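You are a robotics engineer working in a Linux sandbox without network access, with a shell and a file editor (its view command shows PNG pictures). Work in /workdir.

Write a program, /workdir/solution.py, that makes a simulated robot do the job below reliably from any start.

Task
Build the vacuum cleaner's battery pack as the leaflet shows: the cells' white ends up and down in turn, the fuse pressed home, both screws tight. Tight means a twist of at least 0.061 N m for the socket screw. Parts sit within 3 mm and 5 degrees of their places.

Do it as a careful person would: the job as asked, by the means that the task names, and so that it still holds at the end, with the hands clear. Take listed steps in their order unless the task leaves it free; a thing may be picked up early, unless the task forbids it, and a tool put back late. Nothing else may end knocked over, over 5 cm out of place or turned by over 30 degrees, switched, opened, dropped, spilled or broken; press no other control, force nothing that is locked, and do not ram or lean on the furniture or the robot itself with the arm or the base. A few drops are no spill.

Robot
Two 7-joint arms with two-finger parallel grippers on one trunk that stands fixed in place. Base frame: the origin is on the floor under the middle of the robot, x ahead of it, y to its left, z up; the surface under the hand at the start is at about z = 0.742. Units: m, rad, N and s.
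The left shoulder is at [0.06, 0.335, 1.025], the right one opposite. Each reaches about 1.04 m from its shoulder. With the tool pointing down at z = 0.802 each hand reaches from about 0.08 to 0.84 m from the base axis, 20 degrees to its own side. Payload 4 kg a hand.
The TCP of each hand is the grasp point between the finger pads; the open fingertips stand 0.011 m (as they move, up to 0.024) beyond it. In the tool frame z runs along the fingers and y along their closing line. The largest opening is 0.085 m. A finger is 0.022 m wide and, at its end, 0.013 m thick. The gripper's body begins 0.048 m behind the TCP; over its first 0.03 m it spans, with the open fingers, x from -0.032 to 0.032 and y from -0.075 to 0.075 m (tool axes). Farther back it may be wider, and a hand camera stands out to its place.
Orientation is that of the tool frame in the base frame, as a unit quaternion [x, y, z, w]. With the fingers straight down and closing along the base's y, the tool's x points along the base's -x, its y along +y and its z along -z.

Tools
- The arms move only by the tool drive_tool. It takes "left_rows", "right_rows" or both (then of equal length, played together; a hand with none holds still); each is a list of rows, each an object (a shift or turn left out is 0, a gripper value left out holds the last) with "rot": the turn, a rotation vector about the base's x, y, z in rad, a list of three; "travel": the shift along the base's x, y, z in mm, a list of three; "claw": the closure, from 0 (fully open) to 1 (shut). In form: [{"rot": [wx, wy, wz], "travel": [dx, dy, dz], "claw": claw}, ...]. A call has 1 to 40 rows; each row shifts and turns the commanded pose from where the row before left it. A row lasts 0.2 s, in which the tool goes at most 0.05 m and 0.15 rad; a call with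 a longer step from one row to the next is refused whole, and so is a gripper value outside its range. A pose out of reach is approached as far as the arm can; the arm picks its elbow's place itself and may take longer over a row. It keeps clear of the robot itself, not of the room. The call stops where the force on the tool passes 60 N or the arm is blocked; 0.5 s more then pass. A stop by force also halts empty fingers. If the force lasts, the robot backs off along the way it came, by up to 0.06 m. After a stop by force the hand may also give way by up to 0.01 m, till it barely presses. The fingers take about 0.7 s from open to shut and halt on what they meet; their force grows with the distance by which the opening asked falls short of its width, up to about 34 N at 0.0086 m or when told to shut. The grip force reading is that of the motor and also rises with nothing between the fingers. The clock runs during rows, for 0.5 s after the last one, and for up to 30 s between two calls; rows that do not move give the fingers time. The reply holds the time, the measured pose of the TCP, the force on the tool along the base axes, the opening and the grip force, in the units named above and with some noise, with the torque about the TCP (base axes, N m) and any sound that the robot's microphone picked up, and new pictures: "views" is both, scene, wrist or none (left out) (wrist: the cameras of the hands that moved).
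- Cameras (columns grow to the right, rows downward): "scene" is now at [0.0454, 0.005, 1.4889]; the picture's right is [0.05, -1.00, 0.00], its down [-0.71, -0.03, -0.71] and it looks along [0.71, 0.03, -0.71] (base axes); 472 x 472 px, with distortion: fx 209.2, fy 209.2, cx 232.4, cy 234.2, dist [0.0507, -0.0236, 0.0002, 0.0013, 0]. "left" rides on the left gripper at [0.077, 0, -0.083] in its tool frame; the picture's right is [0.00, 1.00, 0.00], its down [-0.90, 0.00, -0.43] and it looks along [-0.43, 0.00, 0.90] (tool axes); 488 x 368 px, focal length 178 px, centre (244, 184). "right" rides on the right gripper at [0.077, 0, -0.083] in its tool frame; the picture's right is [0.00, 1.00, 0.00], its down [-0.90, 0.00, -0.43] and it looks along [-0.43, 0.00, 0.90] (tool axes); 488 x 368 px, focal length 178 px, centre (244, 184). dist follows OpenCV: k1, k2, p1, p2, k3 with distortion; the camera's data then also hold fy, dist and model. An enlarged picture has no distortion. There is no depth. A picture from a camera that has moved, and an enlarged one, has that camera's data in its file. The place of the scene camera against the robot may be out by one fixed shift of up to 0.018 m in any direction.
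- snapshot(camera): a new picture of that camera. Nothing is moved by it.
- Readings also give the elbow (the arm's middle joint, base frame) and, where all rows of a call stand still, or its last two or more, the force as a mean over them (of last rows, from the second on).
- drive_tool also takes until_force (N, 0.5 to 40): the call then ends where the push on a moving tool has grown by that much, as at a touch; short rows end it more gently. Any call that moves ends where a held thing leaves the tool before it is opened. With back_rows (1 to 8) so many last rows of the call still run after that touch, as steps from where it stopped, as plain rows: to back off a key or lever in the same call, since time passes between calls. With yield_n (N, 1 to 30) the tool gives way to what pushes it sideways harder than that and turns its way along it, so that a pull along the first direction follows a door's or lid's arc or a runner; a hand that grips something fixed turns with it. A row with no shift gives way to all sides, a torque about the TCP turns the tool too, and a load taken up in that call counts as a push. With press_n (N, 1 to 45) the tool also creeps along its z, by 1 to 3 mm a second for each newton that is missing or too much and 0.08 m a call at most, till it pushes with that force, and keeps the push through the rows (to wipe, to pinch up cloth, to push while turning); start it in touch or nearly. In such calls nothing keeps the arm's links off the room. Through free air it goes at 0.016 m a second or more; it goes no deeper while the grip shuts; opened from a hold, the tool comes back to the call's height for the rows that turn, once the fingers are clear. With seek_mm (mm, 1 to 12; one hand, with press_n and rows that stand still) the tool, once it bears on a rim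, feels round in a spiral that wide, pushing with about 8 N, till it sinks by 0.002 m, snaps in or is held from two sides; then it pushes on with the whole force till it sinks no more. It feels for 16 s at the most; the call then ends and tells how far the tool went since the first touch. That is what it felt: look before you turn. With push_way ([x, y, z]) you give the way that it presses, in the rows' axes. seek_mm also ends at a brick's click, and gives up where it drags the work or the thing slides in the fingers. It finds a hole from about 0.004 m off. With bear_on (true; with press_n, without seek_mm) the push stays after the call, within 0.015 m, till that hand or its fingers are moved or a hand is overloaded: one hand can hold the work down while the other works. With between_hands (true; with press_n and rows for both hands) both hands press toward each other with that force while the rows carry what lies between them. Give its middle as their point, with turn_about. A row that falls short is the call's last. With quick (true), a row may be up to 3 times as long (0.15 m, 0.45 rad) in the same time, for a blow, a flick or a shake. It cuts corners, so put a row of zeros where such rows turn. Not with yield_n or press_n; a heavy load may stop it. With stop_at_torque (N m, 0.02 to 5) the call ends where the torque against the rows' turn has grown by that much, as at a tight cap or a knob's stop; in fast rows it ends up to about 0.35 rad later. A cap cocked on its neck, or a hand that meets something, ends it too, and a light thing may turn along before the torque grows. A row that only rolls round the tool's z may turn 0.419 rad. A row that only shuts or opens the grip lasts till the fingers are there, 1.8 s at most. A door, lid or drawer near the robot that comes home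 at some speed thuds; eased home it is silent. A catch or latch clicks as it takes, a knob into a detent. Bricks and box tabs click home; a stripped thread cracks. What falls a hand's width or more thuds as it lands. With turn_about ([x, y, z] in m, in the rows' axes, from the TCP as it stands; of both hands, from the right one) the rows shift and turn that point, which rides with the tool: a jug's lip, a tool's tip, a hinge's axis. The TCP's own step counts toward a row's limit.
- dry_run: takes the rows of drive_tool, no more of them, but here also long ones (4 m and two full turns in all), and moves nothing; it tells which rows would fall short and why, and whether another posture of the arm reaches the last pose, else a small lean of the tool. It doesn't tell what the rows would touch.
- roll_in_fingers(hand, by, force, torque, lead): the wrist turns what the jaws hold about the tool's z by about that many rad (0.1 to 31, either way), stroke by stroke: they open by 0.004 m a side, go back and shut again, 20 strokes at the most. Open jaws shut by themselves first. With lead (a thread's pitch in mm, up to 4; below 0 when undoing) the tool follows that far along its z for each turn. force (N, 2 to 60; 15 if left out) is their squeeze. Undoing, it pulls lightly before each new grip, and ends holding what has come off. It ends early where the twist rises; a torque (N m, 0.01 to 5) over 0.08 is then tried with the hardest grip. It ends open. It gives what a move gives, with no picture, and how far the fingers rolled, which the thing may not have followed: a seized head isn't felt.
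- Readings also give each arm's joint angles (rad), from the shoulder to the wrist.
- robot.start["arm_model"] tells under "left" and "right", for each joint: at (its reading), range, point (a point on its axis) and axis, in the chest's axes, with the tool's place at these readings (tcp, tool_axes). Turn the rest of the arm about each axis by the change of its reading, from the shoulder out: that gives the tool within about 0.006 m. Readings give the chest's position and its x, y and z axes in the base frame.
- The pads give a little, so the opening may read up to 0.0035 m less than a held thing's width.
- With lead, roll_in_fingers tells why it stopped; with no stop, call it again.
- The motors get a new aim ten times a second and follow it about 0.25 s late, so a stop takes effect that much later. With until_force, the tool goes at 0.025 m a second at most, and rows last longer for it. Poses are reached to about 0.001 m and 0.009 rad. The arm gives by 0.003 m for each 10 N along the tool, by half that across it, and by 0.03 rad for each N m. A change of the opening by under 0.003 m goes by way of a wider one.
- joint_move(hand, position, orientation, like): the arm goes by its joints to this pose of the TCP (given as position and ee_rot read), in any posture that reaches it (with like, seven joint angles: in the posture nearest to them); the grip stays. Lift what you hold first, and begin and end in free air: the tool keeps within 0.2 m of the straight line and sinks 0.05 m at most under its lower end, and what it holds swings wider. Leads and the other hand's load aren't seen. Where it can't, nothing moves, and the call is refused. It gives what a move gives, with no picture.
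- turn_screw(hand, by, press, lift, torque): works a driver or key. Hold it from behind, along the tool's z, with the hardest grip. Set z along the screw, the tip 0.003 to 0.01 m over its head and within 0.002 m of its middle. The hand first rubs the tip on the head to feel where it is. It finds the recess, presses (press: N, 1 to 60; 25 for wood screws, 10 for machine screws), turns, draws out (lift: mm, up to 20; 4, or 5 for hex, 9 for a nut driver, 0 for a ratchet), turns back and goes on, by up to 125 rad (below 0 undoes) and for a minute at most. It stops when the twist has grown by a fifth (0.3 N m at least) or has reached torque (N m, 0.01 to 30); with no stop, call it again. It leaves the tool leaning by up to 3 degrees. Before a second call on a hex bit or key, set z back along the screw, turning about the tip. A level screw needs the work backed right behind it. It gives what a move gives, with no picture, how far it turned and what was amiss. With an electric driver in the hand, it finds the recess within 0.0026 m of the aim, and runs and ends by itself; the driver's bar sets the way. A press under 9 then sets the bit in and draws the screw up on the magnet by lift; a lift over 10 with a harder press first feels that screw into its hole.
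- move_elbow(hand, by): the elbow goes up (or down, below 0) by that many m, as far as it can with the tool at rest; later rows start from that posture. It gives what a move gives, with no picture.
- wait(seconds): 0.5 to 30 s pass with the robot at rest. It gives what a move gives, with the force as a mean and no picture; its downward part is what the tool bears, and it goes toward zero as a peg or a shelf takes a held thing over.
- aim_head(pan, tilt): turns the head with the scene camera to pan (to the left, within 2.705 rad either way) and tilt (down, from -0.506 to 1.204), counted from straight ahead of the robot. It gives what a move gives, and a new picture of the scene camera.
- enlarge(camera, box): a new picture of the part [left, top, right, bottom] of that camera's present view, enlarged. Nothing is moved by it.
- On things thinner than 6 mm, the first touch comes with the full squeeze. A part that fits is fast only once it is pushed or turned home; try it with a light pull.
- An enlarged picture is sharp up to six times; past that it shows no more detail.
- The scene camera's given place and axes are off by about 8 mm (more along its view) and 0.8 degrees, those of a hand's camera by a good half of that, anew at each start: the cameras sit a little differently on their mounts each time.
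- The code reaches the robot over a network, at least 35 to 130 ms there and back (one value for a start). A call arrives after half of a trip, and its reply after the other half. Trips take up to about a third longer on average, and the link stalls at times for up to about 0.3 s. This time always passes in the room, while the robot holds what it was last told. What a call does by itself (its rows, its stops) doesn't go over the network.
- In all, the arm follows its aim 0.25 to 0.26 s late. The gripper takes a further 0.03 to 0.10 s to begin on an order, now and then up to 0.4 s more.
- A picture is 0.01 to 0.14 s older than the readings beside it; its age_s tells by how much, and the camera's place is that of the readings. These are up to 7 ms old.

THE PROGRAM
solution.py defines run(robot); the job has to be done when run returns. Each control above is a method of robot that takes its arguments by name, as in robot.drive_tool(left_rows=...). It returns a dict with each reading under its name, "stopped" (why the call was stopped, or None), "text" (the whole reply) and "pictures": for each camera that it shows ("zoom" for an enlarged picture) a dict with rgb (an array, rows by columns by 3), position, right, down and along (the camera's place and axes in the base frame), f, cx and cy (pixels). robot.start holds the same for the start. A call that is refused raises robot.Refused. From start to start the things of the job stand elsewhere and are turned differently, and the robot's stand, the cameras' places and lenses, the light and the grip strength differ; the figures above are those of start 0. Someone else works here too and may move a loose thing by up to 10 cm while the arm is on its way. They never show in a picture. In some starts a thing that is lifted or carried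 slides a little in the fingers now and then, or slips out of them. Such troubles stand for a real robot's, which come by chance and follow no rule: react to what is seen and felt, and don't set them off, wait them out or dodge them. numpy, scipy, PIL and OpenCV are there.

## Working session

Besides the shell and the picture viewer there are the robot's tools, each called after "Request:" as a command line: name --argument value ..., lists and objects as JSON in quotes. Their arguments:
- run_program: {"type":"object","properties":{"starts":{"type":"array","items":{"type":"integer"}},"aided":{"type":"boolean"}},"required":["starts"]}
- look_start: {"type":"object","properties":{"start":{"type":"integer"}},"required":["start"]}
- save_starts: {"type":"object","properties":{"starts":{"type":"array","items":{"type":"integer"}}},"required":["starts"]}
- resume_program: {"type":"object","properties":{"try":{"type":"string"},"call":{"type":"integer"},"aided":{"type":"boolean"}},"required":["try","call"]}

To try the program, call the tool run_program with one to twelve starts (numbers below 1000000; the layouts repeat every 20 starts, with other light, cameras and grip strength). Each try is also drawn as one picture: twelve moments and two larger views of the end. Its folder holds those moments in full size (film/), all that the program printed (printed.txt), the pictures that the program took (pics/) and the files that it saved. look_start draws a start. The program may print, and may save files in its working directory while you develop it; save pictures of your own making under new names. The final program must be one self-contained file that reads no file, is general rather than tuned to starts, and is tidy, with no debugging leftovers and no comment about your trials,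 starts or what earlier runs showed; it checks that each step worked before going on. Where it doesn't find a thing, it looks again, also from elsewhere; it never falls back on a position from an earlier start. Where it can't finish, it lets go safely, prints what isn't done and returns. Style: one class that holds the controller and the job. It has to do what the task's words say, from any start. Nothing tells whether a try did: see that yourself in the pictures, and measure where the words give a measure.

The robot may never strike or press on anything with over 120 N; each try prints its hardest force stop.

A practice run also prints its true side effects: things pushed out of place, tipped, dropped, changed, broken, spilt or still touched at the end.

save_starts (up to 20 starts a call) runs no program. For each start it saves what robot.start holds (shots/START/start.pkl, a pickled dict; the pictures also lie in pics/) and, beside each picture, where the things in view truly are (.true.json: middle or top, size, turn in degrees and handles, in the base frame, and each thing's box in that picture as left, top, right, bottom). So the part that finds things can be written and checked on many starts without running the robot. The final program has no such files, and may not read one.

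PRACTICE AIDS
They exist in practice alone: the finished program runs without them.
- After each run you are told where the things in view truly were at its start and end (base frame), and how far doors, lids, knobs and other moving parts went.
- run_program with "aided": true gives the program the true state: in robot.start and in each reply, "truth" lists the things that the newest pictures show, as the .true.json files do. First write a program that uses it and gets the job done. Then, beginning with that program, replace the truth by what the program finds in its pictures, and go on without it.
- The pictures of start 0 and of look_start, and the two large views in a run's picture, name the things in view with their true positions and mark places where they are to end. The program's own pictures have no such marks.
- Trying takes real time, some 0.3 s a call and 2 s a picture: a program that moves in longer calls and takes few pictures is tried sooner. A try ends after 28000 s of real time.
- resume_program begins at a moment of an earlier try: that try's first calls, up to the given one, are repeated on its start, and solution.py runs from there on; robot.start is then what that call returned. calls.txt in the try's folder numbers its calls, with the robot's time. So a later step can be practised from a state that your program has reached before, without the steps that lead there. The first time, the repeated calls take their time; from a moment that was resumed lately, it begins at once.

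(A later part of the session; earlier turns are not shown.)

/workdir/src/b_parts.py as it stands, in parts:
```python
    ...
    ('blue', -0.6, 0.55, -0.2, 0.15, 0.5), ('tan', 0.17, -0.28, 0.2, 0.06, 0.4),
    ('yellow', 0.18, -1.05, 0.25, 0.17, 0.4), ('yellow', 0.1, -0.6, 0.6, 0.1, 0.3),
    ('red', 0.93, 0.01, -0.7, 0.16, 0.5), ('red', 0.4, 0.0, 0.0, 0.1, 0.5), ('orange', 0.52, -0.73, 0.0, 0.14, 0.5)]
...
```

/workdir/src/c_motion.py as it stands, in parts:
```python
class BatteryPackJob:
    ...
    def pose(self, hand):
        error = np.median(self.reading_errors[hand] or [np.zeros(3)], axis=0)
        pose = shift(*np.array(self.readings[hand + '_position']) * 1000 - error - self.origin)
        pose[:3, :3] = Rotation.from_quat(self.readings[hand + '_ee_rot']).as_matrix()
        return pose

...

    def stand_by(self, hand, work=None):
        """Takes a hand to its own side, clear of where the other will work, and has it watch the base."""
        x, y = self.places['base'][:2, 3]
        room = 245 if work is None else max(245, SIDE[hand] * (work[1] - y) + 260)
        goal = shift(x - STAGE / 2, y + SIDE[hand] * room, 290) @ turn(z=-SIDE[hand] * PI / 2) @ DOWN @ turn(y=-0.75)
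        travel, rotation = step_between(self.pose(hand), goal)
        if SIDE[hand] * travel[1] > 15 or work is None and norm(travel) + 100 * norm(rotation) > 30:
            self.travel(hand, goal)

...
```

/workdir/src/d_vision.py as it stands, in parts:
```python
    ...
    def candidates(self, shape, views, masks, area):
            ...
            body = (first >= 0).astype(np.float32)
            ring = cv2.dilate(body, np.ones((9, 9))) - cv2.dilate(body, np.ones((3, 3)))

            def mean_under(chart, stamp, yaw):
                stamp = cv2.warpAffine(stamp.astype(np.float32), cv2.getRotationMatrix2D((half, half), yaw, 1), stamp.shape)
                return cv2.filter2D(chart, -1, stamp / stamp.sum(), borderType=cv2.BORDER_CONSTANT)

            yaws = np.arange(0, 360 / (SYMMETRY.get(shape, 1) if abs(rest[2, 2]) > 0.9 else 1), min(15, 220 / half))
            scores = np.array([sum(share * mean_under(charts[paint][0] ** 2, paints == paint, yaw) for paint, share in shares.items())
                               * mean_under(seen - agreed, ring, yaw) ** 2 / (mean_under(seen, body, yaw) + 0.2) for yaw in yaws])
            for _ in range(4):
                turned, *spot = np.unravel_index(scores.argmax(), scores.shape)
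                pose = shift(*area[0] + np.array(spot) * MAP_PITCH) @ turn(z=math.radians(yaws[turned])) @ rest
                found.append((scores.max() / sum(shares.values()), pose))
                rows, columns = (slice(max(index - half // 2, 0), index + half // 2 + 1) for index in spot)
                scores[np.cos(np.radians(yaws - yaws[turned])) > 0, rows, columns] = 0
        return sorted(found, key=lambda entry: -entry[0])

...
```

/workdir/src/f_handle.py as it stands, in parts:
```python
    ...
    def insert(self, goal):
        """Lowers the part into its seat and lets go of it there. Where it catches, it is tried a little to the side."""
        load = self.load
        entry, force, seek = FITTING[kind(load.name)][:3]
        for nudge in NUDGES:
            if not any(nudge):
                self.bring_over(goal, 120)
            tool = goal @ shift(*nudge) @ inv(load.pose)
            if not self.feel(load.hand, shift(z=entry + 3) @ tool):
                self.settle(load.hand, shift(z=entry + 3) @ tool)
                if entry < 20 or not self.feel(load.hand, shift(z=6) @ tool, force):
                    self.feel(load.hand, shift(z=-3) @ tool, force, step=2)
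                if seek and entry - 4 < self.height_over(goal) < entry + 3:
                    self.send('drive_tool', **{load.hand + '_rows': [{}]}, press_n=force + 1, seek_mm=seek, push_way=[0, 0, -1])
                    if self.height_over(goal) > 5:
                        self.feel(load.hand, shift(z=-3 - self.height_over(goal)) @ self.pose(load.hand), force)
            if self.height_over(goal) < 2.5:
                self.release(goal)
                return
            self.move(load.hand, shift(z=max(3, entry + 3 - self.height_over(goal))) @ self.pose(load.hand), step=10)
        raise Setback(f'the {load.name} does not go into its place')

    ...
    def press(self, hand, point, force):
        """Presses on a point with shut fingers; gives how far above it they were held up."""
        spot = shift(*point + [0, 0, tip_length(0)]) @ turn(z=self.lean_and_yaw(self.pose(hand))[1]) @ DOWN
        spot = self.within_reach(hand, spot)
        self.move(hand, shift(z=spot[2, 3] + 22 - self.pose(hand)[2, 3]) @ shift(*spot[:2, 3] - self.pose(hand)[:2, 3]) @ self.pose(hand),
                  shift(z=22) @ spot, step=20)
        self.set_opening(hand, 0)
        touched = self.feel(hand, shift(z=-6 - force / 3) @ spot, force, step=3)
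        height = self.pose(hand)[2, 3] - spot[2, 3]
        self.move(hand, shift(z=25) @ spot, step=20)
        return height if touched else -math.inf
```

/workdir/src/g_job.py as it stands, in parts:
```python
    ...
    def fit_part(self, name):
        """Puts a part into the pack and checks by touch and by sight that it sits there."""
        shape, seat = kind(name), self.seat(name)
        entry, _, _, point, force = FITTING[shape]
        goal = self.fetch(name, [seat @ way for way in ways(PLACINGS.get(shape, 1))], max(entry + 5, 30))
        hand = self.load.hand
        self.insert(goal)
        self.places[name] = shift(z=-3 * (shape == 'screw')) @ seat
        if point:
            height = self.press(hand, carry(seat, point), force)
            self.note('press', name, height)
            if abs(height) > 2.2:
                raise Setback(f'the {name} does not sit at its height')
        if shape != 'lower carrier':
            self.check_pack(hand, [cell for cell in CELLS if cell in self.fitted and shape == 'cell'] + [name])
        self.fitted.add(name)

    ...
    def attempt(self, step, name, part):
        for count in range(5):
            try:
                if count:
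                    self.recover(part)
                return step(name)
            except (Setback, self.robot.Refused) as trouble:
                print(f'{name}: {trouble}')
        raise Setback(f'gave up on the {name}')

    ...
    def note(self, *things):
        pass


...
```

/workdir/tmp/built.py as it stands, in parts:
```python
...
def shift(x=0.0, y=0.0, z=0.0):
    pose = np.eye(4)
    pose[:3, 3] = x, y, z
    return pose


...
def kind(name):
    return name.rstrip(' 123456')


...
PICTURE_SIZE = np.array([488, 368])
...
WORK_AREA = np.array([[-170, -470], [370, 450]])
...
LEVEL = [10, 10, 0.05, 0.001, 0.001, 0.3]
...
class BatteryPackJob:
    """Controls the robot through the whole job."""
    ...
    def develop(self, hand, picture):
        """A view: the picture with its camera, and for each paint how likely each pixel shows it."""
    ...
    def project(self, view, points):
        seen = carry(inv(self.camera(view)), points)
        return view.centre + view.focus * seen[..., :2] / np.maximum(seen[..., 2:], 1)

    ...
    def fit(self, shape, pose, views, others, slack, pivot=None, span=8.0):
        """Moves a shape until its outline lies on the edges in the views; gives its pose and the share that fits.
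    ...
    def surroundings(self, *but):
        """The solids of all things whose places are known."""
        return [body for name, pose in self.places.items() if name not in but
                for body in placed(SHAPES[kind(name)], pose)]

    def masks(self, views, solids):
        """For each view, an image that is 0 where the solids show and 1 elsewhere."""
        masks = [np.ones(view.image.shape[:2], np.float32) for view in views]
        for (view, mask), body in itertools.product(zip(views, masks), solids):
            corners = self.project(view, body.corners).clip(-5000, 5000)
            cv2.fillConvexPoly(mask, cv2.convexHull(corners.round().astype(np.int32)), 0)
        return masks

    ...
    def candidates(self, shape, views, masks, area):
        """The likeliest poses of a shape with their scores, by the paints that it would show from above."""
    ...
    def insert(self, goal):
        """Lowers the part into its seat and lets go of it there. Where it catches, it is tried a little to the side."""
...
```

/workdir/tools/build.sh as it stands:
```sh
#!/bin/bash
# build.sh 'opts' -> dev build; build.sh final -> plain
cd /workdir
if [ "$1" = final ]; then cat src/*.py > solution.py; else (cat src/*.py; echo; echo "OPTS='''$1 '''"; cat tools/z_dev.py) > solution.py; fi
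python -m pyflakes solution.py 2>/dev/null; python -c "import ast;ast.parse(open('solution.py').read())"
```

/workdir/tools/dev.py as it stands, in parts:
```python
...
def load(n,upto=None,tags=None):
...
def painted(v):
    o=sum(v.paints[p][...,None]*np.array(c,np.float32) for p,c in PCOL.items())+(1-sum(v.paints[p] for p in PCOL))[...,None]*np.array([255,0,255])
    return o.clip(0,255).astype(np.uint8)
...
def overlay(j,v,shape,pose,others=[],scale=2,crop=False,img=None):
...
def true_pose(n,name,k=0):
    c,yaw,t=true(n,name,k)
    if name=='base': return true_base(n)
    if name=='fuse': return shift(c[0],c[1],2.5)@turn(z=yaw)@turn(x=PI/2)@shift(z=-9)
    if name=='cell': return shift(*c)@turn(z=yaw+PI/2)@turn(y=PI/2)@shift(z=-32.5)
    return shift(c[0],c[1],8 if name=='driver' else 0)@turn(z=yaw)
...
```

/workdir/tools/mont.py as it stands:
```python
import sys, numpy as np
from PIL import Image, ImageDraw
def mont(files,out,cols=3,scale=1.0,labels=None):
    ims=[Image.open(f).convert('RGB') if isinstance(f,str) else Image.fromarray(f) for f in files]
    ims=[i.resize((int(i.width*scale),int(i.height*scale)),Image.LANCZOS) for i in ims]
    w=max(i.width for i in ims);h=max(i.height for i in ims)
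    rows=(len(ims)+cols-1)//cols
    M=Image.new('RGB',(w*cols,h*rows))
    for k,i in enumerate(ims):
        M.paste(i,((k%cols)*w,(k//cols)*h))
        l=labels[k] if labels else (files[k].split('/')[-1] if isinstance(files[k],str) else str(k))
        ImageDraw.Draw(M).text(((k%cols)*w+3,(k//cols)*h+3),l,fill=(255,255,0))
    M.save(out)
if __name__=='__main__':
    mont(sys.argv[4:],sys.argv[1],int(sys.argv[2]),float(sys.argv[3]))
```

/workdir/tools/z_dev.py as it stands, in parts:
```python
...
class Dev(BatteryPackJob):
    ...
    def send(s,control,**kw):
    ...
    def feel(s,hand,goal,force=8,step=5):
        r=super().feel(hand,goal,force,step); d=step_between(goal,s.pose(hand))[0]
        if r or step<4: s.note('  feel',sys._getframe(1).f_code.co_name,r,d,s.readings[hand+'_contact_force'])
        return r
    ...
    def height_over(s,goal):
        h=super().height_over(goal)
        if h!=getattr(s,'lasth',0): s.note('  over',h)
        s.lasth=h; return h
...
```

View /workdir/runs/018_start8/film.png

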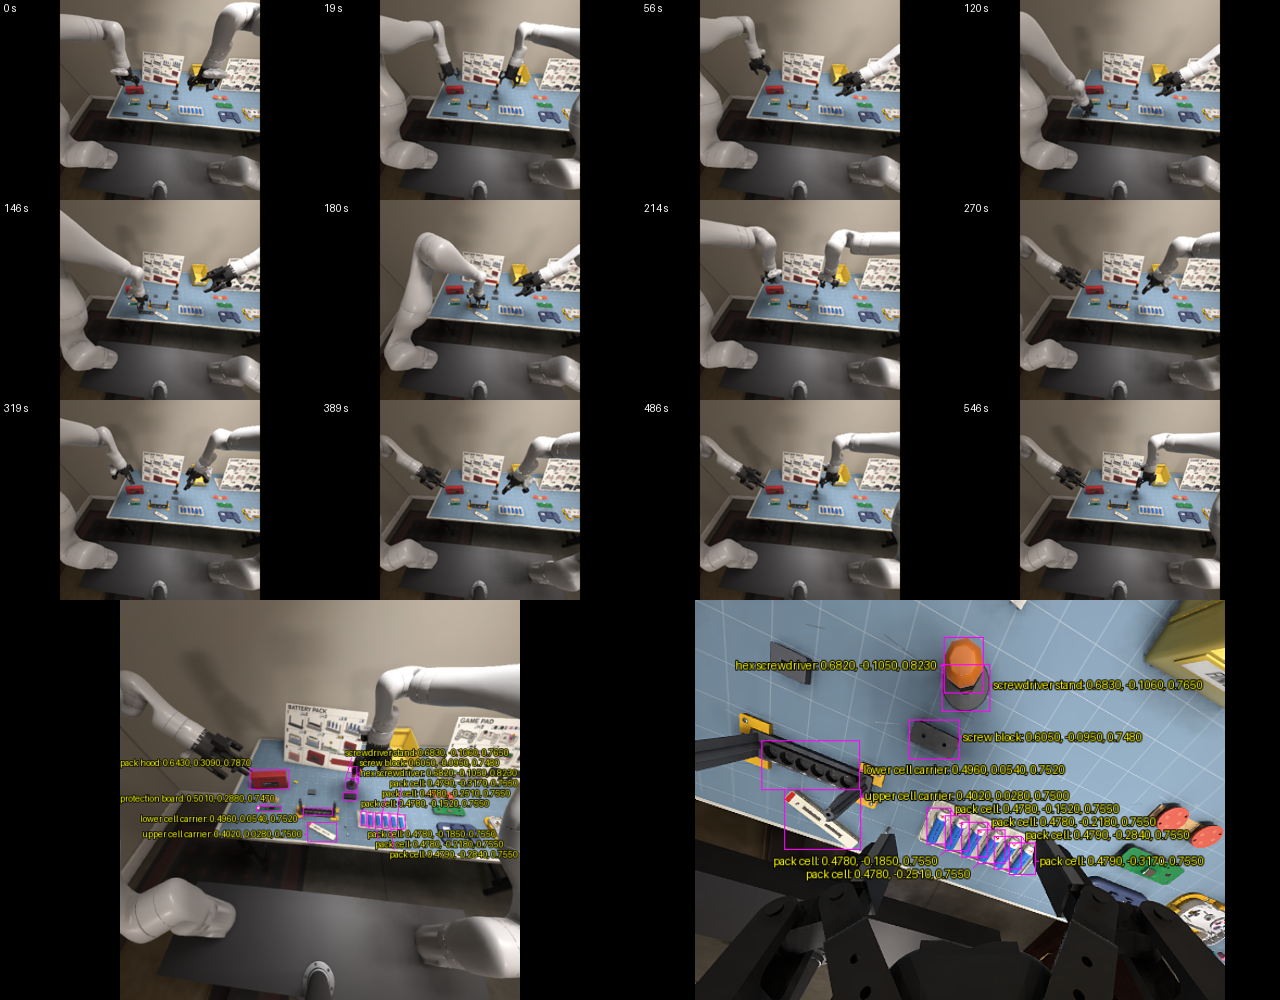

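```bash
cd /workdir && ls runs | tr '\n' ' '; sed -n 1,200p exp/lib.py | head -120; for r in runs/00[6-9]* runs/01[0-5]*; do echo == $r; grep -i -E "touch|down|press|force" $r/printed.txt | head -12 | cut -c1-220; done
```

```text
002_start1 003_start0 004_start0 004_start1 004_start2 004_start3 004_start4 004_start5 004_start6 004_start7 004_start8 004_start9 005_start10 005_start11 005_start12 005_start13 005_start14 005_start15 005_start16 005_start17 005_start18 005_start19 006_start8 007_start8 008_start8 009_start8 010_start8 011_start8 012_start8 013_start8 014_start8 015_start8 016_start0 016_start1 016_start10 016_start11 016_start2 016_start3 016_start4 016_start5 016_start6 016_start7 016_start8 016_start9 017_start10 017_start11 017_start12 017_start13 017_start14 017_start15 017_start16 017_start17 017_start18 017_start19 017_start4 017_start6 018_start8 import numpy as np, pickle, math, time, os
from scipy.spatial.transform import Rotation as Rot
np.set_printoptions(precision=1,suppress=True,linewidth=200)
PI=math.pi
def T(x=0,y=0,z=0):
    M=np.eye(4); M[:3,3]=x,y,z; return M
def RV(v):
    M=np.eye(4); M[:3,:3]=Rot.from_rotvec(v).as_matrix(); return M
def RX(a): return RV([a,0,0])
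def RY(a): return RV([0,a,0])
def RZ(a): return RV([0,0,a])
DOWN=RY(PI); inv=np.linalg.inv
TAB=742.
def tip(w): return 24-(w/2-5)**2/108
def down(x,y,z,yaw): return T(x,y,TAB+z)@RZ(yaw)@DOWN
class E:
    def __init__(s,robot):
        s.robot=robot; s.now=dict(robot.start); s.log=[]; s.n=0; s.f=open('out.txt','w')
    def say(s,*a):
        print(f'[{s.n} t={s.now["time_s"]:.0f}]',*a,file=s.f,flush=True)
    def call(s,name,tag='',**kw):
        s.n+=1
        r=getattr(s.robot,name)(**kw)
        s.now.update({k:v for k,v in r.items() if k!='pictures'})
        if r.get('pictures'): s.log.append((tag,name,dict(r)))
        if r.get('stopped'): s.say('STOP',name,r['stopped'])
        return r
    def pose(s,h):
        M=np.eye(4); M[:3,:3]=Rot.from_quat(s.now[h+'_ee_rot']).as_matrix(); M[:3,3]=np.array(s.now[h+'_position'])*1000; return M
    def rows(s,h,path,step=45,rstep=.14):
        P=s.pose(h); rows=[]
        for Q in path:
            d=Q[:3,3]-P[:3,3]; w=Rot.from_matrix(Q[:3,:3]@P[:3,:3].T).as_rotvec()
            n=max(1,math.ceil(np.linalg.norm(d)/step),math.ceil(np.linalg.norm(w)/rstep))
            rows+=[{'travel':(d/n).tolist(),'rot':(w/n).tolist()} for _ in range(n)]; P=Q
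        return rows
    def go(s,h,*path,step=45,w=None,**kw):
        rows=s.rows(h,path,step)
        if w is not None: rows[0]['claw']=min(1,max(0,1-w/85.2))
        for i in range(0,len(rows),40):
            r=s.call('drive_tool',**{h+'_rows':rows[i:i+40]},**kw)
        return r
    def both(s,L,R,step=45):
        a,b=s.rows('left',L,step),s.rows('right',R,step); n=max(len(a),len(b)); a+=[{}]*(n-len(a)); b+=[{}]*(n-len(b))
        for i in range(0,n,40): r=s.call('drive_tool',left_rows=a[i:i+40],right_rows=b[i:i+40])
        return r
    def err(s,h,Q):
        P=s.pose(h); return Q[:3,3]-P[:3,3],Rot.from_matrix(Q[:3,:3]@P[:3,:3].T).as_rotvec()
    def settle(s,h,Q,tol=.35,n=4):
        for i in range(n):
            d,w=s.err(h,Q)
            if np.linalg.norm(d)<tol and np.linalg.norm(w)<.005: break
            s.call('drive_tool',**{h+'_rows':[{'travel':(d*.8).tolist(),'rot':(w*.8).tolist()}]})
        d,w=s.err(h,Q); s.say('settle',h,i,d,w*1000)
    def claw(s,h,w):
        r=s.call('drive_tool',**{h+'_rows':[{'claw':min(1,max(0,1-w/85.2))}]}); s.say('claw',h,w,'->',s.now[h+'_width']*1000,s.now[h+'_finger_force']); return r
    def st(s,h,tag=''):
        P=s.pose(h); s.say(tag,h,P[:3,3]-[0,0,TAB],'F',s.now[h+'_contact_force'],'M',s.now[h+'_torque'],'w',round(s.now[h+'_width']*1000,1),'q',s.now[h+'_joint angles'])
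    def extra(s,r):
        keys=[k+':' for k in s.now]
        s.say('TEXT',' | '.join(l for l in r['text'].split('\n') if not any(l.startswith(k) for k in keys))[:700])
    def snap(s,cam,tag=''): return s.call('snapshot',tag,camera=cam)
    def zoom(s,cam,P,size,tag=''):
        if cam=='scene':
            p=pickle.load(open('/workdir/shots/8/start.pkl','rb'))['pictures']['scene']; d=np.array(P)/1000-p['position']; z=d@p['along']; u=p['cx']+p['f']*(d@p['right'])/z; v=p['cy']+p['f']*(d@p['down'])/z; W=H=472; k=p['f']*size/1000/z/2; kk=k
        else:
            q=(inv(s.pose(cam))@np.r_[P,1])[:3]-[77,0,-83.3]; z=q@[-.43,0,.903]; u=244+178.5*q[1]/z; v=184+178.5*(q@[-.903,0,-.43])/z; W,H=488,368; k=178.5*size/z/2; kk=k*.754
        u=np.clip(u,k,W-k); v=np.clip(v,kk,H-kk)
        return s.call('enlarge',tag,camera=cam,box=[int(max(0,u-k)),int(max(0,v-kk)),int(min(W,u+k)),int(min(H,v+kk))])
    def save(s): pickle.dump(s.log,open('log.pkl','wb'))
def run(robot):
    e=E(robot)
    try: main(e)
    except Exception:
        import traceback; traceback.print_exc()
    e.save()
def truth(s,h,name,default):
    r=s.snap(h,'look '+name); t=r.get('truth',[]); t=t['things'] if isinstance(t,dict) else t
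    c=[np.r_[np.array(x['centre'][:2])*1000,x['yaw']] for x in t if x['name']==name]
    c=min(c,key=lambda c:np.hypot(*(c[:2]-default[:2]))) if c else np.array(default,float)
    s.say('truth',name,c); return c[0],c[1],np.radians(c[2])
def tr(s,h,*names,size=200,at=None):
    r=s.zoom(h,(s.pose(h)@[0,0,25,1])[:3] if at is None else at,size,'tr'); t=r.get('truth',[]); t=t['things'] if isinstance(t,dict) else t
    for x in t:
        if x['name'] in names: s.say('   ',len(s.log)-1,x['name'],x['centre'],x['yaw'],x['tilt'],x['foot_top_z'])
def creep(s,h,n,F=5,step=1.5):
    for i in range(n):
        s.call('drive_tool',**{h+'_rows':[{'travel':[0,0,-step]}]}); s.st(h,'creep')
        if s.now[h+'_contact_force'][2]>F: break
== runs/006_start8
== runs/007_start8
== runs/008_start8
== runs/009_start8
== runs/010_start8
== runs/011_start8
    p=s.robot.start['pictures']['scene'] if not hasattr(s,'scene') else s.scene; d=np.array(P)/1000-p['position']; z=d@p['along']; u=p['cx']+p['f']*(d@p['right'])/z; v=p['cy']+p['f']*(d@p['down'])/z; W=H=472; k=p['f']*si
== runs/012_start8
== runs/013_start8
== runs/014_start8
== runs/015_start8
```

```bash
cd /workdir && ls runs/018_start8 runs/018_start8/film; sed -n 36,84p runs/018_start8/calls.txt | cut -c1-200
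```

```text
runs/018_start8:
calls.txt
film
film.png
log.pkl
log.txt
pics
printed.txt
solution.py

runs/018_start8/film:
00_0s.png
01_19s.png
02_56s.png
03_120s.png
04_146s.png
05_180s.png
06_214s.png
07_270s.png
08_319s.png
09_389s.png
10_486s.png
11_546s.png
36 118.0 s wait
37 118.0 s enlarge
38 119.1 s drive_tool
39 119.8 s drive_tool
40 120.6 s drive_tool
41 121.6 s drive_tool
42 122.5 s drive_tool
43 123.9 s drive_tool
44 126.8 s drive_tool
45 127.7 s drive_tool
46 128.9 s drive_tool
47 129.6 s drive_tool
48 130.8 s drive_tool
49 135.0 s drive_tool
50 136.0 s wait
51 136.1 s enlarge
52 137.9 s drive_tool
53 139.0 s wait
54 139.0 s enlarge
55 146.0 s drive_tool
56 149.4 s drive_tool
57 150.4 s wait
58 150.4 s enlarge
59 151.6 s drive_tool
60 152.3 s drive_tool
61 153.1 s drive_tool
62 153.8 s drive_tool
63 154.8 s drive_tool
64 155.7 s drive_tool
65 156.5 s drive_tool
66 157.6 s drive_tool
67 159.0 s drive_tool
68 160.3 s drive_tool
69 162.5 s drive_tool
70 163.6 s wait
71 163.6 s enlarge
72 163.9 s enlarge
73 165.5 s drive_tool
74 170.4 s drive_tool
75 171.2 s drive_tool
76 173.3 s drive_tool
77 174.2 s drive_tool
78 175.4 s drive_tool
79 176.5 s drive_tool
80 177.7 s drive_tool
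81 180.3 s drive_tool
82 181.2 s drive_tool
83 182.2 s drive_tool
84 183.3 s drive_tool
```

```bash
cd /workdir && for r in runs/00[6-9]* runs/01[0-5]*; do echo == $r; grep -A2 -E "STOP drive_tool" $r/out.txt | head -24 | cut -c1-330; done 2>/dev/null | head -120
```

```text
== runs/006_start8
== runs/007_start8
== runs/008_start8
== runs/009_start8
[23 t=23] STOP drive_tool stopped in row 7 (left hand): the force on the tool changed by as much as was asked; the commanded pose now lies on the row's line, as far along as the tool got
[23 t=23] touch left [495.6  54.5  34.4] F [0.7, 0.4, 0.2] M [-0.06, 0.02, -0.01] w 24.8 q [0.52, 0.805, -0.065, 1.595, 0.066, 0.744, 0.962]
[23 t=23] TEXT 
--
[49 t=47] STOP drive_tool stopped in row 1 (right hand): the force on the tool passed its limit at 60 N (the readings are from after the stop) (hand on the other arm); the commanded pose is now the measured one
[50 t=48] settle left 3 [-1.6 -2.6  0.4] [ 0.8 -2.7 -6.5]
[51 t=49] TEXT 
--
[60 t=59] STOP drive_tool stopped in row 1 (left hand): the held thing left the tool; the commanded pose is now the measured one
[60 t=59] claw right 36 -> 35.6 0.1
[60 t=59] B only left [397.3 -70.2 126.1] F [-6.9, 3.8, 3.6] M [-0.13, -0.13, -0.05] w 14.1 q [-0.124, 0.862, -0.925, 2.054, -0.684, 0.077, 1.792]
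--
[97 t=96] STOP drive_tool stopped in row 2 (left hand): the held thing left the tool; the commanded pose is now the measured one
[101 t=99] settle left 3 [-2.3 -0.7  0.2] [ -5.   -1.7 -11.5]
[102 t=100] STOP drive_tool stopped in row 3 (right hand): the arm was blocked (hand on the other arm); the commanded pose is now the measured one
[102 t=100] TEXT 
[106 t=104] settle left 3 [-1.3 -1.  -0.6] [ 1.4 -1.1 -2.6]
== runs/010_start8
== runs/011_start8
== runs/012_start8
[44 t=73] STOP drive_tool stopped in row 9 (left hand): the force on the tool changed by as much as was asked; the commanded pose now lies on the row's line, as far along as the tool got
[44 t=73] touch left [494.5 107.8  76.7] F [-0.2, 1.6, -0.5] M [0.02, -0.01, -0.02] w 17.6 q [0.864, 0.75, 0.63, 1.688, -0.539, 0.887, -1.587]
[45 t=74] claw left 30 -> 31.099999999999998 0.1
--
[84 t=112] STOP drive_tool stopped in row 11 (left hand): the force on the tool changed by as much as was asked; the commanded pose now lies on the row's line, as far along as the tool got
[84 t=112] touch left [494.9  65.7  76.1] F [-0.1, -0.8, 0.8] M [-0.01, -0.02, 0.0] w 17.5 q [0.929, 0.789, 0.639, 1.614, -0.553, 0.925, -1.658]
[85 t=113] claw left 30 -> 29.6 0.1
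--
[124 t=152] STOP drive_tool stopped in row 10 (left hand): the force on the tool changed by as much as was asked; the commanded pose now lies on the row's line, as far along as the tool got
[124 t=152] touch left [495.4  21.8  76.8] F [0.1, -0.4, 0.6] M [-0.01, 0.02, -0.03] w 17.8 q [0.976, 0.836, 0.642, 1.506, -0.56, 0.997, -1.752]
[125 t=153] claw left 30 -> 29.3 0.0
--
[166 t=189] STOP drive_tool stopped in row 10 (left hand): the force on the tool changed by as much as was asked; the commanded pose now lies on the row's line, as far along as the tool got
[166 t=189] touch left [495.7  86.5  77.1] F [-0.3, 0.5, 0.0] M [0.0, 0.0, 0.04] w 17.7 q [0.892, 0.77, 0.635, 1.649, -0.555, 0.911, -1.616]
[167 t=190] claw left 30 -> 30.700000000000003 0.1
--
[206 t=229] STOP drive_tool stopped in row 11 (left hand): the force on the tool changed by as much as was asked; the commanded pose now lies on the row's line, as far along as the tool got
[206 t=229] touch left [494.5  44.8  76.5] F [0.8, 0.1, -0.7] M [0.04, 0.0, -0.01] w 17.9 q [0.953, 0.808, 0.642, 1.569, -0.562, 0.956, -1.7]
[207 t=230] claw left 30 -> 29.9 0.1
--
[240 t=266] STOP drive_tool stopped in row 10 (left hand): the force on the tool changed by as much as was asked; the commanded pose now lies on the row's line, as far along as the tool got
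[240 t=266] touch left [494.6   2.9  77.3] F [0.0, -0.4, -0.7] M [0.02, 0.01, 0.02] w 17.5 q [1.002, 0.852, 0.648, 1.473, -0.567, 1.009, -1.775]
[241 t=267] claw left 30 -> 30.5 0.1
--
== runs/013_start8
== runs/014_start8
== runs/015_start8
[17 t=445] STOP drive_tool stopped in row 8 (right hand): the force on the tool changed by as much as was asked; the commanded pose now lies on the row's line, as far along as the tool got
[17 t=445] touch right [495.4 -20.4 127.5] F [-0.9, -0.7, 0.0] M [-0.02, 0.02, 0.0] w 8.1 q [0.271, 0.791, -0.627, 1.424, 0.487, 1.086, 0.585]
[18 t=446] claw right 20 -> 20.400000000000002 0.0
--
[35 t=466] STOP drive_tool stopped in row 5 (right hand): the force on the tool changed by as much as was asked; the commanded pose now lies on the row's line, as far along as the tool got
[35 t=466] touch right [497.1 129.7 139.7] F [-0.5, -0.6, 0.6] M [-0.01, -0.03, 0.03] w 7.0 q [0.592, 0.981, -0.572, 0.937, 0.482, 1.333, 0.506]
[36 t=474] STOP drive_tool stopped in row 1 (right hand): it sank and bears again, or is held from two sides; the commanded pose is now the measured one
[36 t=474] seek right [495.6 130.  128.6] F [-0.8, 0.8, 0.5] M [0.04, 0.0, 0.0] w 7.0 q [0.59, 0.99, -0.569, 0.956, 0.476, 1.307, 0.511]
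[36 t=474]  first touch: [-0.0012, 0.0004, -0.0111] | chest position: [-0.0, 0.0002, 1.0248] | chest axes: [[1.0, 0.0, 0.0], [0.0, 1.0, 0.0], [0.0, 0.0, 1.0]] | head pan, tilt: [0.098, 0.909] | stopped in row 1 (right hand): it sank and bears again, or is held from two sides; the commanded pose is now the measured one
```

```bash
cd /workdir && cat >> tools/dev.py <<'EOF'
class Log:
    """A run's log.pkl: views and fits, offline."""
    def __init__(s,run):
        s.dir=glob.glob(f'/workdir/runs/{run}*')[0] if not os.path.isdir(f'/workdir/runs/{run}') else f'/workdir/runs/{run}'
        s.L=pickle.load(open(s.dir+'/log.pkl','rb')); s.fits=s.L['fits']; s.pics=s.L['pics']
        s.j=j=BatteryPackJob(SimpleNamespace(start=s.pics[0]['readings'])); j.hues={h:x.copy() for h,x in s.L['hues'].items()}
        j.places=dict(s.L['places']); j.clutter=s.L['clutter']; j.mounts=dict(s.fits[-1]['mounts']); j.area=WORK_AREA+j.places['base'][:2,3]
    def rgb(s,i): return cv2.imdecode(s.pics[i]['picture']['rgb'],1)
    def view(s,i):
        p=s.pics[i]; s.j.readings=p['readings']; s.j.reading_errors=p['errors']; rgb=s.rgb(i)
        v=s.j.develop(p['hand'],dict(p['picture'],rgb=rgb)); v.rgb=rgb; v.id=i; return v
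    def setup(s,k):
        f=s.fits[k]; s.j.places=dict(f['places']); s.j.mounts=dict(f['mounts']); V=[s.view(i) for i in f['views']]
        me=[n for n,p in f['places'].items() if kind(n)==f['shape'] and np.allclose(p,f['pose'])]
        return f,V,s.j.surroundings(*me)
    def show(s,k,crop=False,pose=None):
        f,V,O=s.setup(k); return [overlay(s.j,v,f['shape'],f['result'] if pose is None else pose,O,scale=2 if crop else 1,crop=crop) for v in V]
EOF
cat > tmp/u1.py <<'EOF'
import sys; sys.path.insert(0,'/workdir/tools')
from dev import *
g=Log('018'); j=g.j; j.places={k:v for k,v in g.fits[3]['places'].items() if k!='fuse'}
V=[g.view(i) for i in range(2,14)]
for sc,p in j.candidates('fuse',V,j.masks(V,j.surroundings()),j.area): print(round(sc,3),p[:3,3])
P=true_pose(8,'fuse'); print(P[:3,3], j.fit('fuse',P,V,j.surroundings(),LEVEL)[1])
ims=[]
for v in V:
    c=j.project(v,P[:3,3]); 
    if (c>0).all() and (c<PICTURE_SIZE).all():
        M=np.array([[5,0,100-5*c[0]],[0,5,100-5*c[1]]]); ims+=[cv2.warpAffine(v.rgb,M,(200,200)),cv2.warpAffine(painted(v),M,(200,200))]
mont(ims,'/workdir/tmp/a.png',6)
EOF
timeout 300 python tmp/u1.py
```

```text
0.53 [ 501.32 -240.44    2.5 ]
0.53 [ 501.32 -206.44    2.5 ]
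0.494 [ 455.32 -138.44    2.5 ]
0.493 [ 501.32 -232.44    2.5 ]
[668.05 193.23   2.5 ] 0.9487530275542058
```

View /workdir/tmp/a.png

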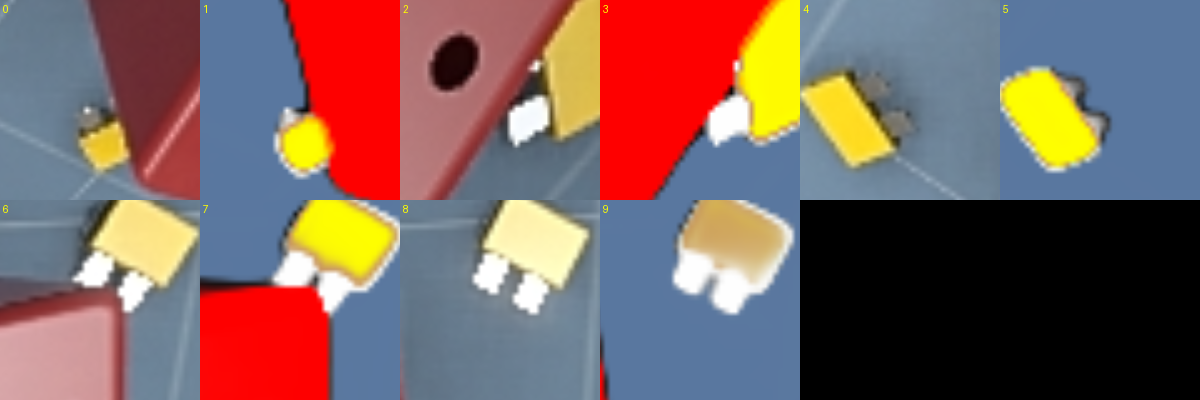

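```bash
cd /workdir && python - <<'EOF'
import re
def sub(f,a,b):
    s=open(f).read(); assert s.count(a)==1,(f,a,s.count(a)); open(f,'w').write(s.replace(a,b))
sub('src/b_parts.py',"('yellow', 0.1, -0.6, 0.6, 0.1, 0.3),","('yellow', 0.1, -0.6, 0.6, 0.1, 0.3), ('yellow', 0.05, -0.32, 0.7, 0.06, 0.15),")
sub('src/d_vision.py',"""            scores = np.array([sum(share * mean_under(charts[paint][0] ** 2, paints == paint, yaw) for paint, share in shares.items())
                               * mean_under(seen - agreed, ring, yaw) ** 2 / (mean_under(seen, body, yaw) + 0.2) for yaw in yaws])
""","""            scores = []
            for yaw in yaws:
                matches = [share * mean_under(charts[paint][0] ** 2, paints == paint, yaw) for paint, share in shares.items()]
                match = np.sqrt(np.abs(sum(matches) * matches[np.argmax(list(shares.values()))]))
                scores.append(match * mean_under(seen - agreed, ring, yaw) ** 2 / (mean_under(seen, body, yaw) + 0.2))
            scores = np.array(scores) / math.sqrt(sum(shares.values()) * max(shares.values()))
""")
sub('src/d_vision.py',"found.append((scores.max() / sum(shares.values()), pose))","found.append((scores.max(), pose))")
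sub('src/c_motion.py',"""    def stand_by(self""","""    def bear(self, hand, force, **options):
        \"\"\"Has a hand that is in touch or nearly so push down with a force.\"\"\"
        self.send('drive_tool', **{hand + '_rows': [{}] * 3}, press_n=force, push_way=[0, 0, -1], **options)

    def stand_by(self""")
sub('src/f_handle.py',"""                    self.feel(load.hand, shift(z=-3) @ tool, force, step=2)
""","""                    self.feel(load.hand, shift(z=-3) @ tool, force, step=2)
                self.height_over(goal)
                self.bear(load.hand, force)
""")
sub('src/f_handle.py',"""                    self.send('drive_tool', **{load.hand + '_rows': [{}]}, press_n=force + 1, seek_mm=seek, push_way=[0, 0, -1])
                    if self.height_over(goal) > 5:
                        self.feel(load.hand, shift(z=-3 - self.height_over(goal)) @ self.pose(load.hand), force)
""","""                    self.bear(load.hand, force + 1, seek_mm=seek)
                    self.bear(load.hand, force)
""")
sub('src/f_handle.py',"""        height = self.pose(hand)[2, 3] - spot[2, 3]
""","""        self.note('  press0', self.pose(hand)[2, 3] - spot[2, 3])
        self.bear(hand, force)
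        self.note('  press1', self.pose(hand)[2, 3] - spot[2, 3], self.readings[hand + '_contact_force'])
        self.bear(hand, force, bear_on=True)
        self.note('  press2', self.pose(hand)[2, 3] - spot[2, 3], self.readings[hand + '_contact_force'])
        height = self.pose(hand)[2, 3] - spot[2, 3]
""")
sub('src/g_job.py',"if abs(height) > 2.2:","if abs(height) > 3.5:")
sub('src/g_job.py',"for count in range(5):","for count in range(3):")
sub('tools/z_dev.py',"s.note('  over',h)","s.note('  over',h,s.readings[s.load.hand+'_contact_force'])")
EOF
timeout 300 python tmp/u1.py; sed -n 1,40p tmp/t14.py 2>/dev/null | head -50; ls tmp/*.py
```

```text
0.636 [669.52 193.06   2.5 ]
0.567 [689.11 182.06   2.5 ]
0.14 [668.95 168.19   2.5 ]
0.117 [685.82 208.35   2.5 ]
[668.05 193.23   2.5 ] 0.9523672653479411
exec(open('/workdir/tools/dev.py').read())
ims=[]
for n in (3,17):
    j,V,L=mounted(n,tags=['pack hood','pack cell']); j.places['jig']=j.places['base']
    for k in range(6): j.places[f'cell {k+1}']=true_pose(n,'cell',k)
    j.places['hood']=true_pose(n,'hood')
    for name in ['hood','cell 1']:
        sh=kind(name); P=j.places[name]; o=j.surroundings(name); v=V[NAMES[sh]][:1]
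        t=time.time(); F,q=j.fit(sh,P,v,o,LEVEL); print(q,time.time()-t)
        ims+=[overlay(j,v[0],sh,F,o,scale=3,crop=True),overlay(j,v[0],sh,F,o,scale=3,crop=True,img=painted(v[0]))]
mont(ims,'tmp/a.png',4,1)
tmp/built.py
tmp/c1.py
tmp/c2.py
tmp/m1.py
tmp/m2.py
tmp/m3.py
tmp/t1.py
tmp/t10.py
tmp/t11.py
tmp/t12.py
tmp/t13.py
tmp/t14.py
tmp/t15.py
tmp/t16.py
tmp/t17.py
tmp/t2.py
tmp/t3.py
tmp/t4.py
tmp/t5.py
tmp/t6.py
tmp/t7.py
tmp/t8.py
tmp/t9.py
tmp/u1.py
```

```bash
cd /workdir && tools/build.sh "skip=['tighten']"
```

```text
(no output)
```

Request:
run_program --starts '[8,0,6,14]' --aided true

```text
start 8: the program ran to its end; ended at 1059 s after 732 calls; force stops 0; side effects: none; picture: runs/019_start8/film.png
truly, at the start (base frame, m): lower cell carrier middle [0.393, 0.296, 0.748], turned -91.0 degrees; pack cell middle [0.478, -0.152, 0.755], turned -90.0 degrees; pack cell middle [0.478, -0.185, 0.755], turned -90.0 degrees; pack cell middle [0.478, -0.218, 0.755], turned -90.0 degrees; pack cell middle [0.478, -0.251, 0.755], turned -90.0 degrees; pack cell middle [0.479, -0.284, 0.755], turned -90.0 degrees; pack cell middle [0.479, -0.317, 0.755], turned -90.0 degrees; upper cell carrier middle [0.402, 0.028, 0.75], turned -116.0 degrees; protection board middle [0.501, 0.288, 0.747], turned 96.0 degrees; pack hood middle [0.643, 0.309, 0.787], turned -81.0 degrees; pack fuse middle [0.676, 0.189, 0.744], turned 62.0 degrees; socket screw middle [0.392, -0.083, 0.752], turned 54.0 degrees; socket screw middle [0.432, -0.076, 0.752], turned 46.0 degrees; board rest middle [0.55, 0.295, 0.748], turned -90.0 degrees; pack base middle [0.495, 0.062, 0.79], turned -90.0 degrees; fuse block middle [0.615, 0.095, 0.747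], turned -90.0 degrees
truly, at the end (base frame, m): lower cell carrier middle [0.496, 0.055, 0.752], turned -90.0 degrees; pack cell middle [0.496, 0.107, 0.781], turned 0.0 degrees; pack cell middle [0.496, 0.065, 0.781], turned 0.0 degrees; pack cell middle [0.496, 0.023, 0.781], turned 0.0 degrees; upper cell carrier middle [0.497, 0.054, 0.815], turned -90.0 degrees; protection board middle [0.497, 0.054, 0.821], turned -90.0 degrees; pack hood middle [0.496, 0.055, 0.797], turned -90.0 degrees; pack fuse middle [0.497, 0.068, 0.828], turned -90.0 degrees; socket screw middle [0.495, -0.02, 0.841], turned 55.0 degrees; socket screw middle [0.496, 0.13, 0.841], turned 76.0 degrees; new cell tray middle [0.478, -0.234, 0.747], turned -90.0 degrees; hex screwdriver middle [0.68, -0.108, 0.822], turned -78.0 degrees; board rest middle [0.55, 0.295, 0.748], turned -90.0 degrees; screw block middle [0.605, -0.095, 0.748], turned -90.0 degrees; screwdriver stand middle [0.682, -0.105, 0.765], turned -78.0 degrees; pack base middle [0.495, 0.062, 0.79], turned -90.0 degrees
fuse: the fuse does not sit at its height
calls 732 pictures 104 sim 1058.5 real 1665

start 0: the program ran to its end; ended at 1054 s after 677 calls; force stops 0; side effects: none; picture: runs/019_start0/film.png
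truly, at the start (base frame, m): lower cell carrier middle [0.44, 0.271, 0.748], turned -112.0 degrees; pack cell middle [0.55, -0.12, 0.755], turned -86.0 degrees; pack cell middle [0.552, -0.153, 0.755], turned -86.0 degrees; pack cell middle [0.554, -0.186, 0.755], turned -86.0 degrees; pack cell middle [0.557, -0.219, 0.755], turned -86.0 degrees; pack cell middle [0.559, -0.252, 0.755], turned -86.0 degrees; pack cell middle [0.561, -0.285, 0.755], turned -86.0 degrees; upper cell carrier middle [0.515, 0.274, 0.75], turned -94.0 degrees; protection board middle [0.612, 0.341, 0.756], turned -34.0 degrees; pack hood middle [0.745, 0.303, 0.787], turned 74.0 degrees; pack fuse middle [0.742, -0.047, 0.744], turned 105.0 degrees; hex screwdriver middle [0.704, -0.202, 0.823], turned -101.0 degrees; new cell tray middle [0.556, -0.203, 0.747], turned -86.0 degrees; screwdriver stand middle [0.704, -0.203, 0.765], turned -101.0 degrees; screw block middle [0.655, -0.095, 0.748], turned -90.0 degrees; pack base middle [0.545, 0.062, 0.79], turned -90.0 degrees
truly, at the end (base frame, m): lower cell carrier middle [0.545, 0.055, 0.752], turned -90.0 degrees; pack cell middle [0.545, 0.107, 0.781], turned 1.0 degrees; pack cell middle [0.545, 0.065, 0.781], turned 0.0 degrees; pack cell middle [0.546, 0.023, 0.781], turned 0.0 degrees; pack cell middle [0.545, 0.086, 0.781], turned -180.0 degrees; pack cell middle [0.546, 0.044, 0.781], turned 180.0 degrees; pack cell middle [0.546, 0.002, 0.781], turned -179.0 degrees; upper cell carrier middle [0.546, 0.055, 0.815], turned -90.0 degrees; protection board middle [0.545, 0.055, 0.821], turned -90.0 degrees; pack hood middle [0.545, 0.055, 0.797], turned 90.0 degrees; hex screwdriver middle [0.704, -0.202, 0.823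], turned -101.0 degrees; screwdriver stand middle [0.704, -0.203, 0.765], turned -101.0 degrees; screw block middle [0.655, -0.095, 0.748], turned -90.0 degrees; new cell tray middle [0.556, -0.203, 0.747], turned -86.0 degrees; board rest middle [0.585, 0.319, 0.748], turned -80.0 degrees; rubber contact sheet middle [0.7, -0.49, 0.755], turned -90.0 degrees
cell 2: the cell 2 is not where it was
Traceback (most recent call last):
  File "solution.py", line 1247, in run
    try: j.run()
         ~~~~~^^
  File "solution.py", line 1170, in run
    self.return_driver()
    ~~~~~~~~~~~~~~~~~~^^
  File "solution.py", line 1133, in return_driver
    self.insert(self.fetch('driver', [self.driver_home], 45))
                ~~~~~~~~~~^^^^^^^^^^^^^^^^^^^^^^^^^^^^^^^^^^
  File "solution.py", line 995, in fetch
    self.pick(name, plan.pick)
    ~~~~~~~~~^^^^^^^^^^^^^^^^^
  File "solution.py", line 932, in pick
    raise Setback(f'the {name} is not where it was')
RuntimeError: the driver is not where it was
calls 677 pictures 113 sim 1053.5 real 1599

start 6: the program ran to its end; ended at 248 s after 109 calls; force stops 0; side effects: none; picture: runs/019_start6/film.png
truly, at the start (base frame, m): lower cell carrier middle [0.346, 0.356, 0.748], turned -99.0 degrees; pack cell middle [0.442, -0.035, 0.755], turned -96.0 degrees; pack cell middle [0.439, -0.067, 0.755], turned -96.0 degrees; pack cell middle [0.435, -0.1, 0.755], turned -96.0 degrees; pack cell middle [0.432, -0.133, 0.755], turned -96.0 degrees; pack cell middle [0.428, -0.166, 0.755], turned -96.0 degrees; pack cell middle [0.425, -0.199, 0.755], turned -96.0 degrees; upper cell carrier middle [0.512, 0.249, 0.75], turned -100.0 degrees; protection board middle [0.386, 0.382, 0.746], turned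 81.0 degrees; pack hood middle [0.625, 0.387, 0.787], turned 87.0 degrees; pack fuse middle [0.648, 0.263, 0.744], turned 6.0 degrees; socket screw middle [0.374, 0.238, 0.752], turned -106.0 degrees; socket screw middle [0.348, 0.006, 0.752], turned -60.0 degrees; hex screwdriver middle [0.546, -0.119, 0.823], turned -67.0 degrees; board rest middle [0.5, 0.395, 0.748], turned -90.0 degrees; new cell tray middle [0.433, -0.117, 0.747], turned -96.0 degrees
truly, at the end (base frame, m): lower cell carrier middle [0.346, 0.356, 0.748], turned -99.0 degrees; pack cell middle [0.442, -0.035, 0.755], turned -96.0 degrees; pack cell middle [0.439, -0.067, 0.755], turned -96.0 degrees; pack cell middle [0.435, -0.1, 0.755], turned -96.0 degrees; pack cell middle [0.432, -0.133, 0.755], turned -96.0 degrees; pack cell middle [0.428, -0.166, 0.755], turned -96.0 degrees; pack cell middle [0.425, -0.199, 0.755], turned -96.0 degrees; upper cell carrier middle [0.512, 0.249, 0.75], turned -100.0 degrees; protection board middle [0.386, 0.382, 0.746], turned 81.0 degrees; pack hood middle [0.625, 0.387, 0.787], turned 87.0 degrees; pack fuse middle [0.648, 0.263, 0.744], turned 6.0 degrees; socket screw middle [0.374, 0.238, 0.752], turned -106.0 degrees; socket screw middle [0.348, 0.006, 0.752], turned -60.0 degrees; hex screwdriver middle [0.546, -0.119, 0.823], turned -67.0 degrees; board rest middle [0.5, 0.395, 0.748], turned -90.0 degrees; pack base middle [0.445, 0.162, 0.79], turned -90.0 degrees
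Traceback (most recent call last):
  File "solution.py", line 1247, in run
    try: j.run()
         ~~~~~^^
  File "solution.py", line 1164, in run
    self.survey()
    ~~~~~~~~~~~^^
  File "solution.py", line 789, in survey
    self.locate(name)
    ~~~~~~~~~~~^^^^^^
  File "solution.py", line 759, in locate
    raise Setback(f'the {name} is nowhere to be seen')
RuntimeError: the board is nowhere to be seen
calls 109 pictures 44 sim 248.2 real 398

start 14: the program ran to its end; ended at 1054 s after 729 calls; force stops 0; side effects: none; picture: runs/019_start14/film.png
truly, at the start (base frame, m): lower cell carrier middle [0.42, 0.346, 0.748], turned 77.0 degrees; pack cell middle [0.469, -0.16, 0.755], turned -101.0 degrees; pack cell middle [0.463, -0.192, 0.755], turned -101.0 degrees; pack cell middle [0.456, -0.225, 0.755], turned -101.0 degrees; pack cell middle [0.45, -0.257, 0.755], turned -101.0 degrees; pack cell middle [0.443, -0.289, 0.755], turned -101.0 degrees; pack cell middle [0.437, -0.322, 0.755], turned -101.0 degrees; upper cell carrier middle [0.483, 0.276, 0.75], turned -87.0 degrees; protection board middle [0.621, 0.05, 0.747], turned -164.0 degrees; pack hood middle [0.72, 0.255, 0.787], turned -75.0 degrees; pack fuse middle [0.679, 0.114, 0.744], turned 85.0 degrees; new cell tray middle [0.453, -0.241, 0.747], turned -101.0 degrees; pack base middle [0.495, 0.062, 0.79], turned -90.0 degrees; hex screwdriver middle [0.697, -0.096, 0.823], turned -55.0 degrees; board rest middle [0.55, 0.295, 0.748], turned -90.0 degrees; screw block middle [0.605, -0.095, 0.748], turned -90.0 degrees
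truly, at the end (base frame, m): lower cell carrier middle [0.496, 0.055, 0.752], turned 90.0 degrees; pack cell middle [0.496, 0.108, 0.781], turned 0.0 degrees; pack cell middle [0.496, 0.066, 0.781], turned 0.0 degrees; pack cell middle [0.496, 0.024, 0.781], turned -1.0 degrees; pack cell middle [0.496, 0.087, 0.781], turned 180.0 degrees; pack cell middle [0.496, 0.045, 0.781], turned 179.0 degrees; pack cell middle [0.496, 0.003, 0.781], turned 179.0 degrees; upper cell carrier middle [0.496, 0.055, 0.815], turned -90.0 degrees; protection board middle [0.497, 0.055, 0.821], turned -90.0 degrees; pack hood middle [0.496, 0.056, 0.797], turned 90.0 degrees; pack fuse middle [0.497, 0.07, 0.828], turned -90.0 degrees; socket screw middle [0.496, -0.019, 0.841], turned -167.0 degrees; new cell tray middle [0.453, -0.241, 0.747], turned -101.0 degrees; board rest middle [0.55, 0.295, 0.748], turned -90.0 degrees; hex screwdriver middle [0.698, -0.095, 0.822], turned -62.0 degrees; screw block middle [0.605, -0.095, 0.748], turned -90.0 degrees
fuse: the fuse does not sit at its height
hood: stopped in row 4 (left hand): the held thing left the tool; the commanded pose is now the measured one
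calls 729 pictures 104 sim 1053.8 real 1663
```

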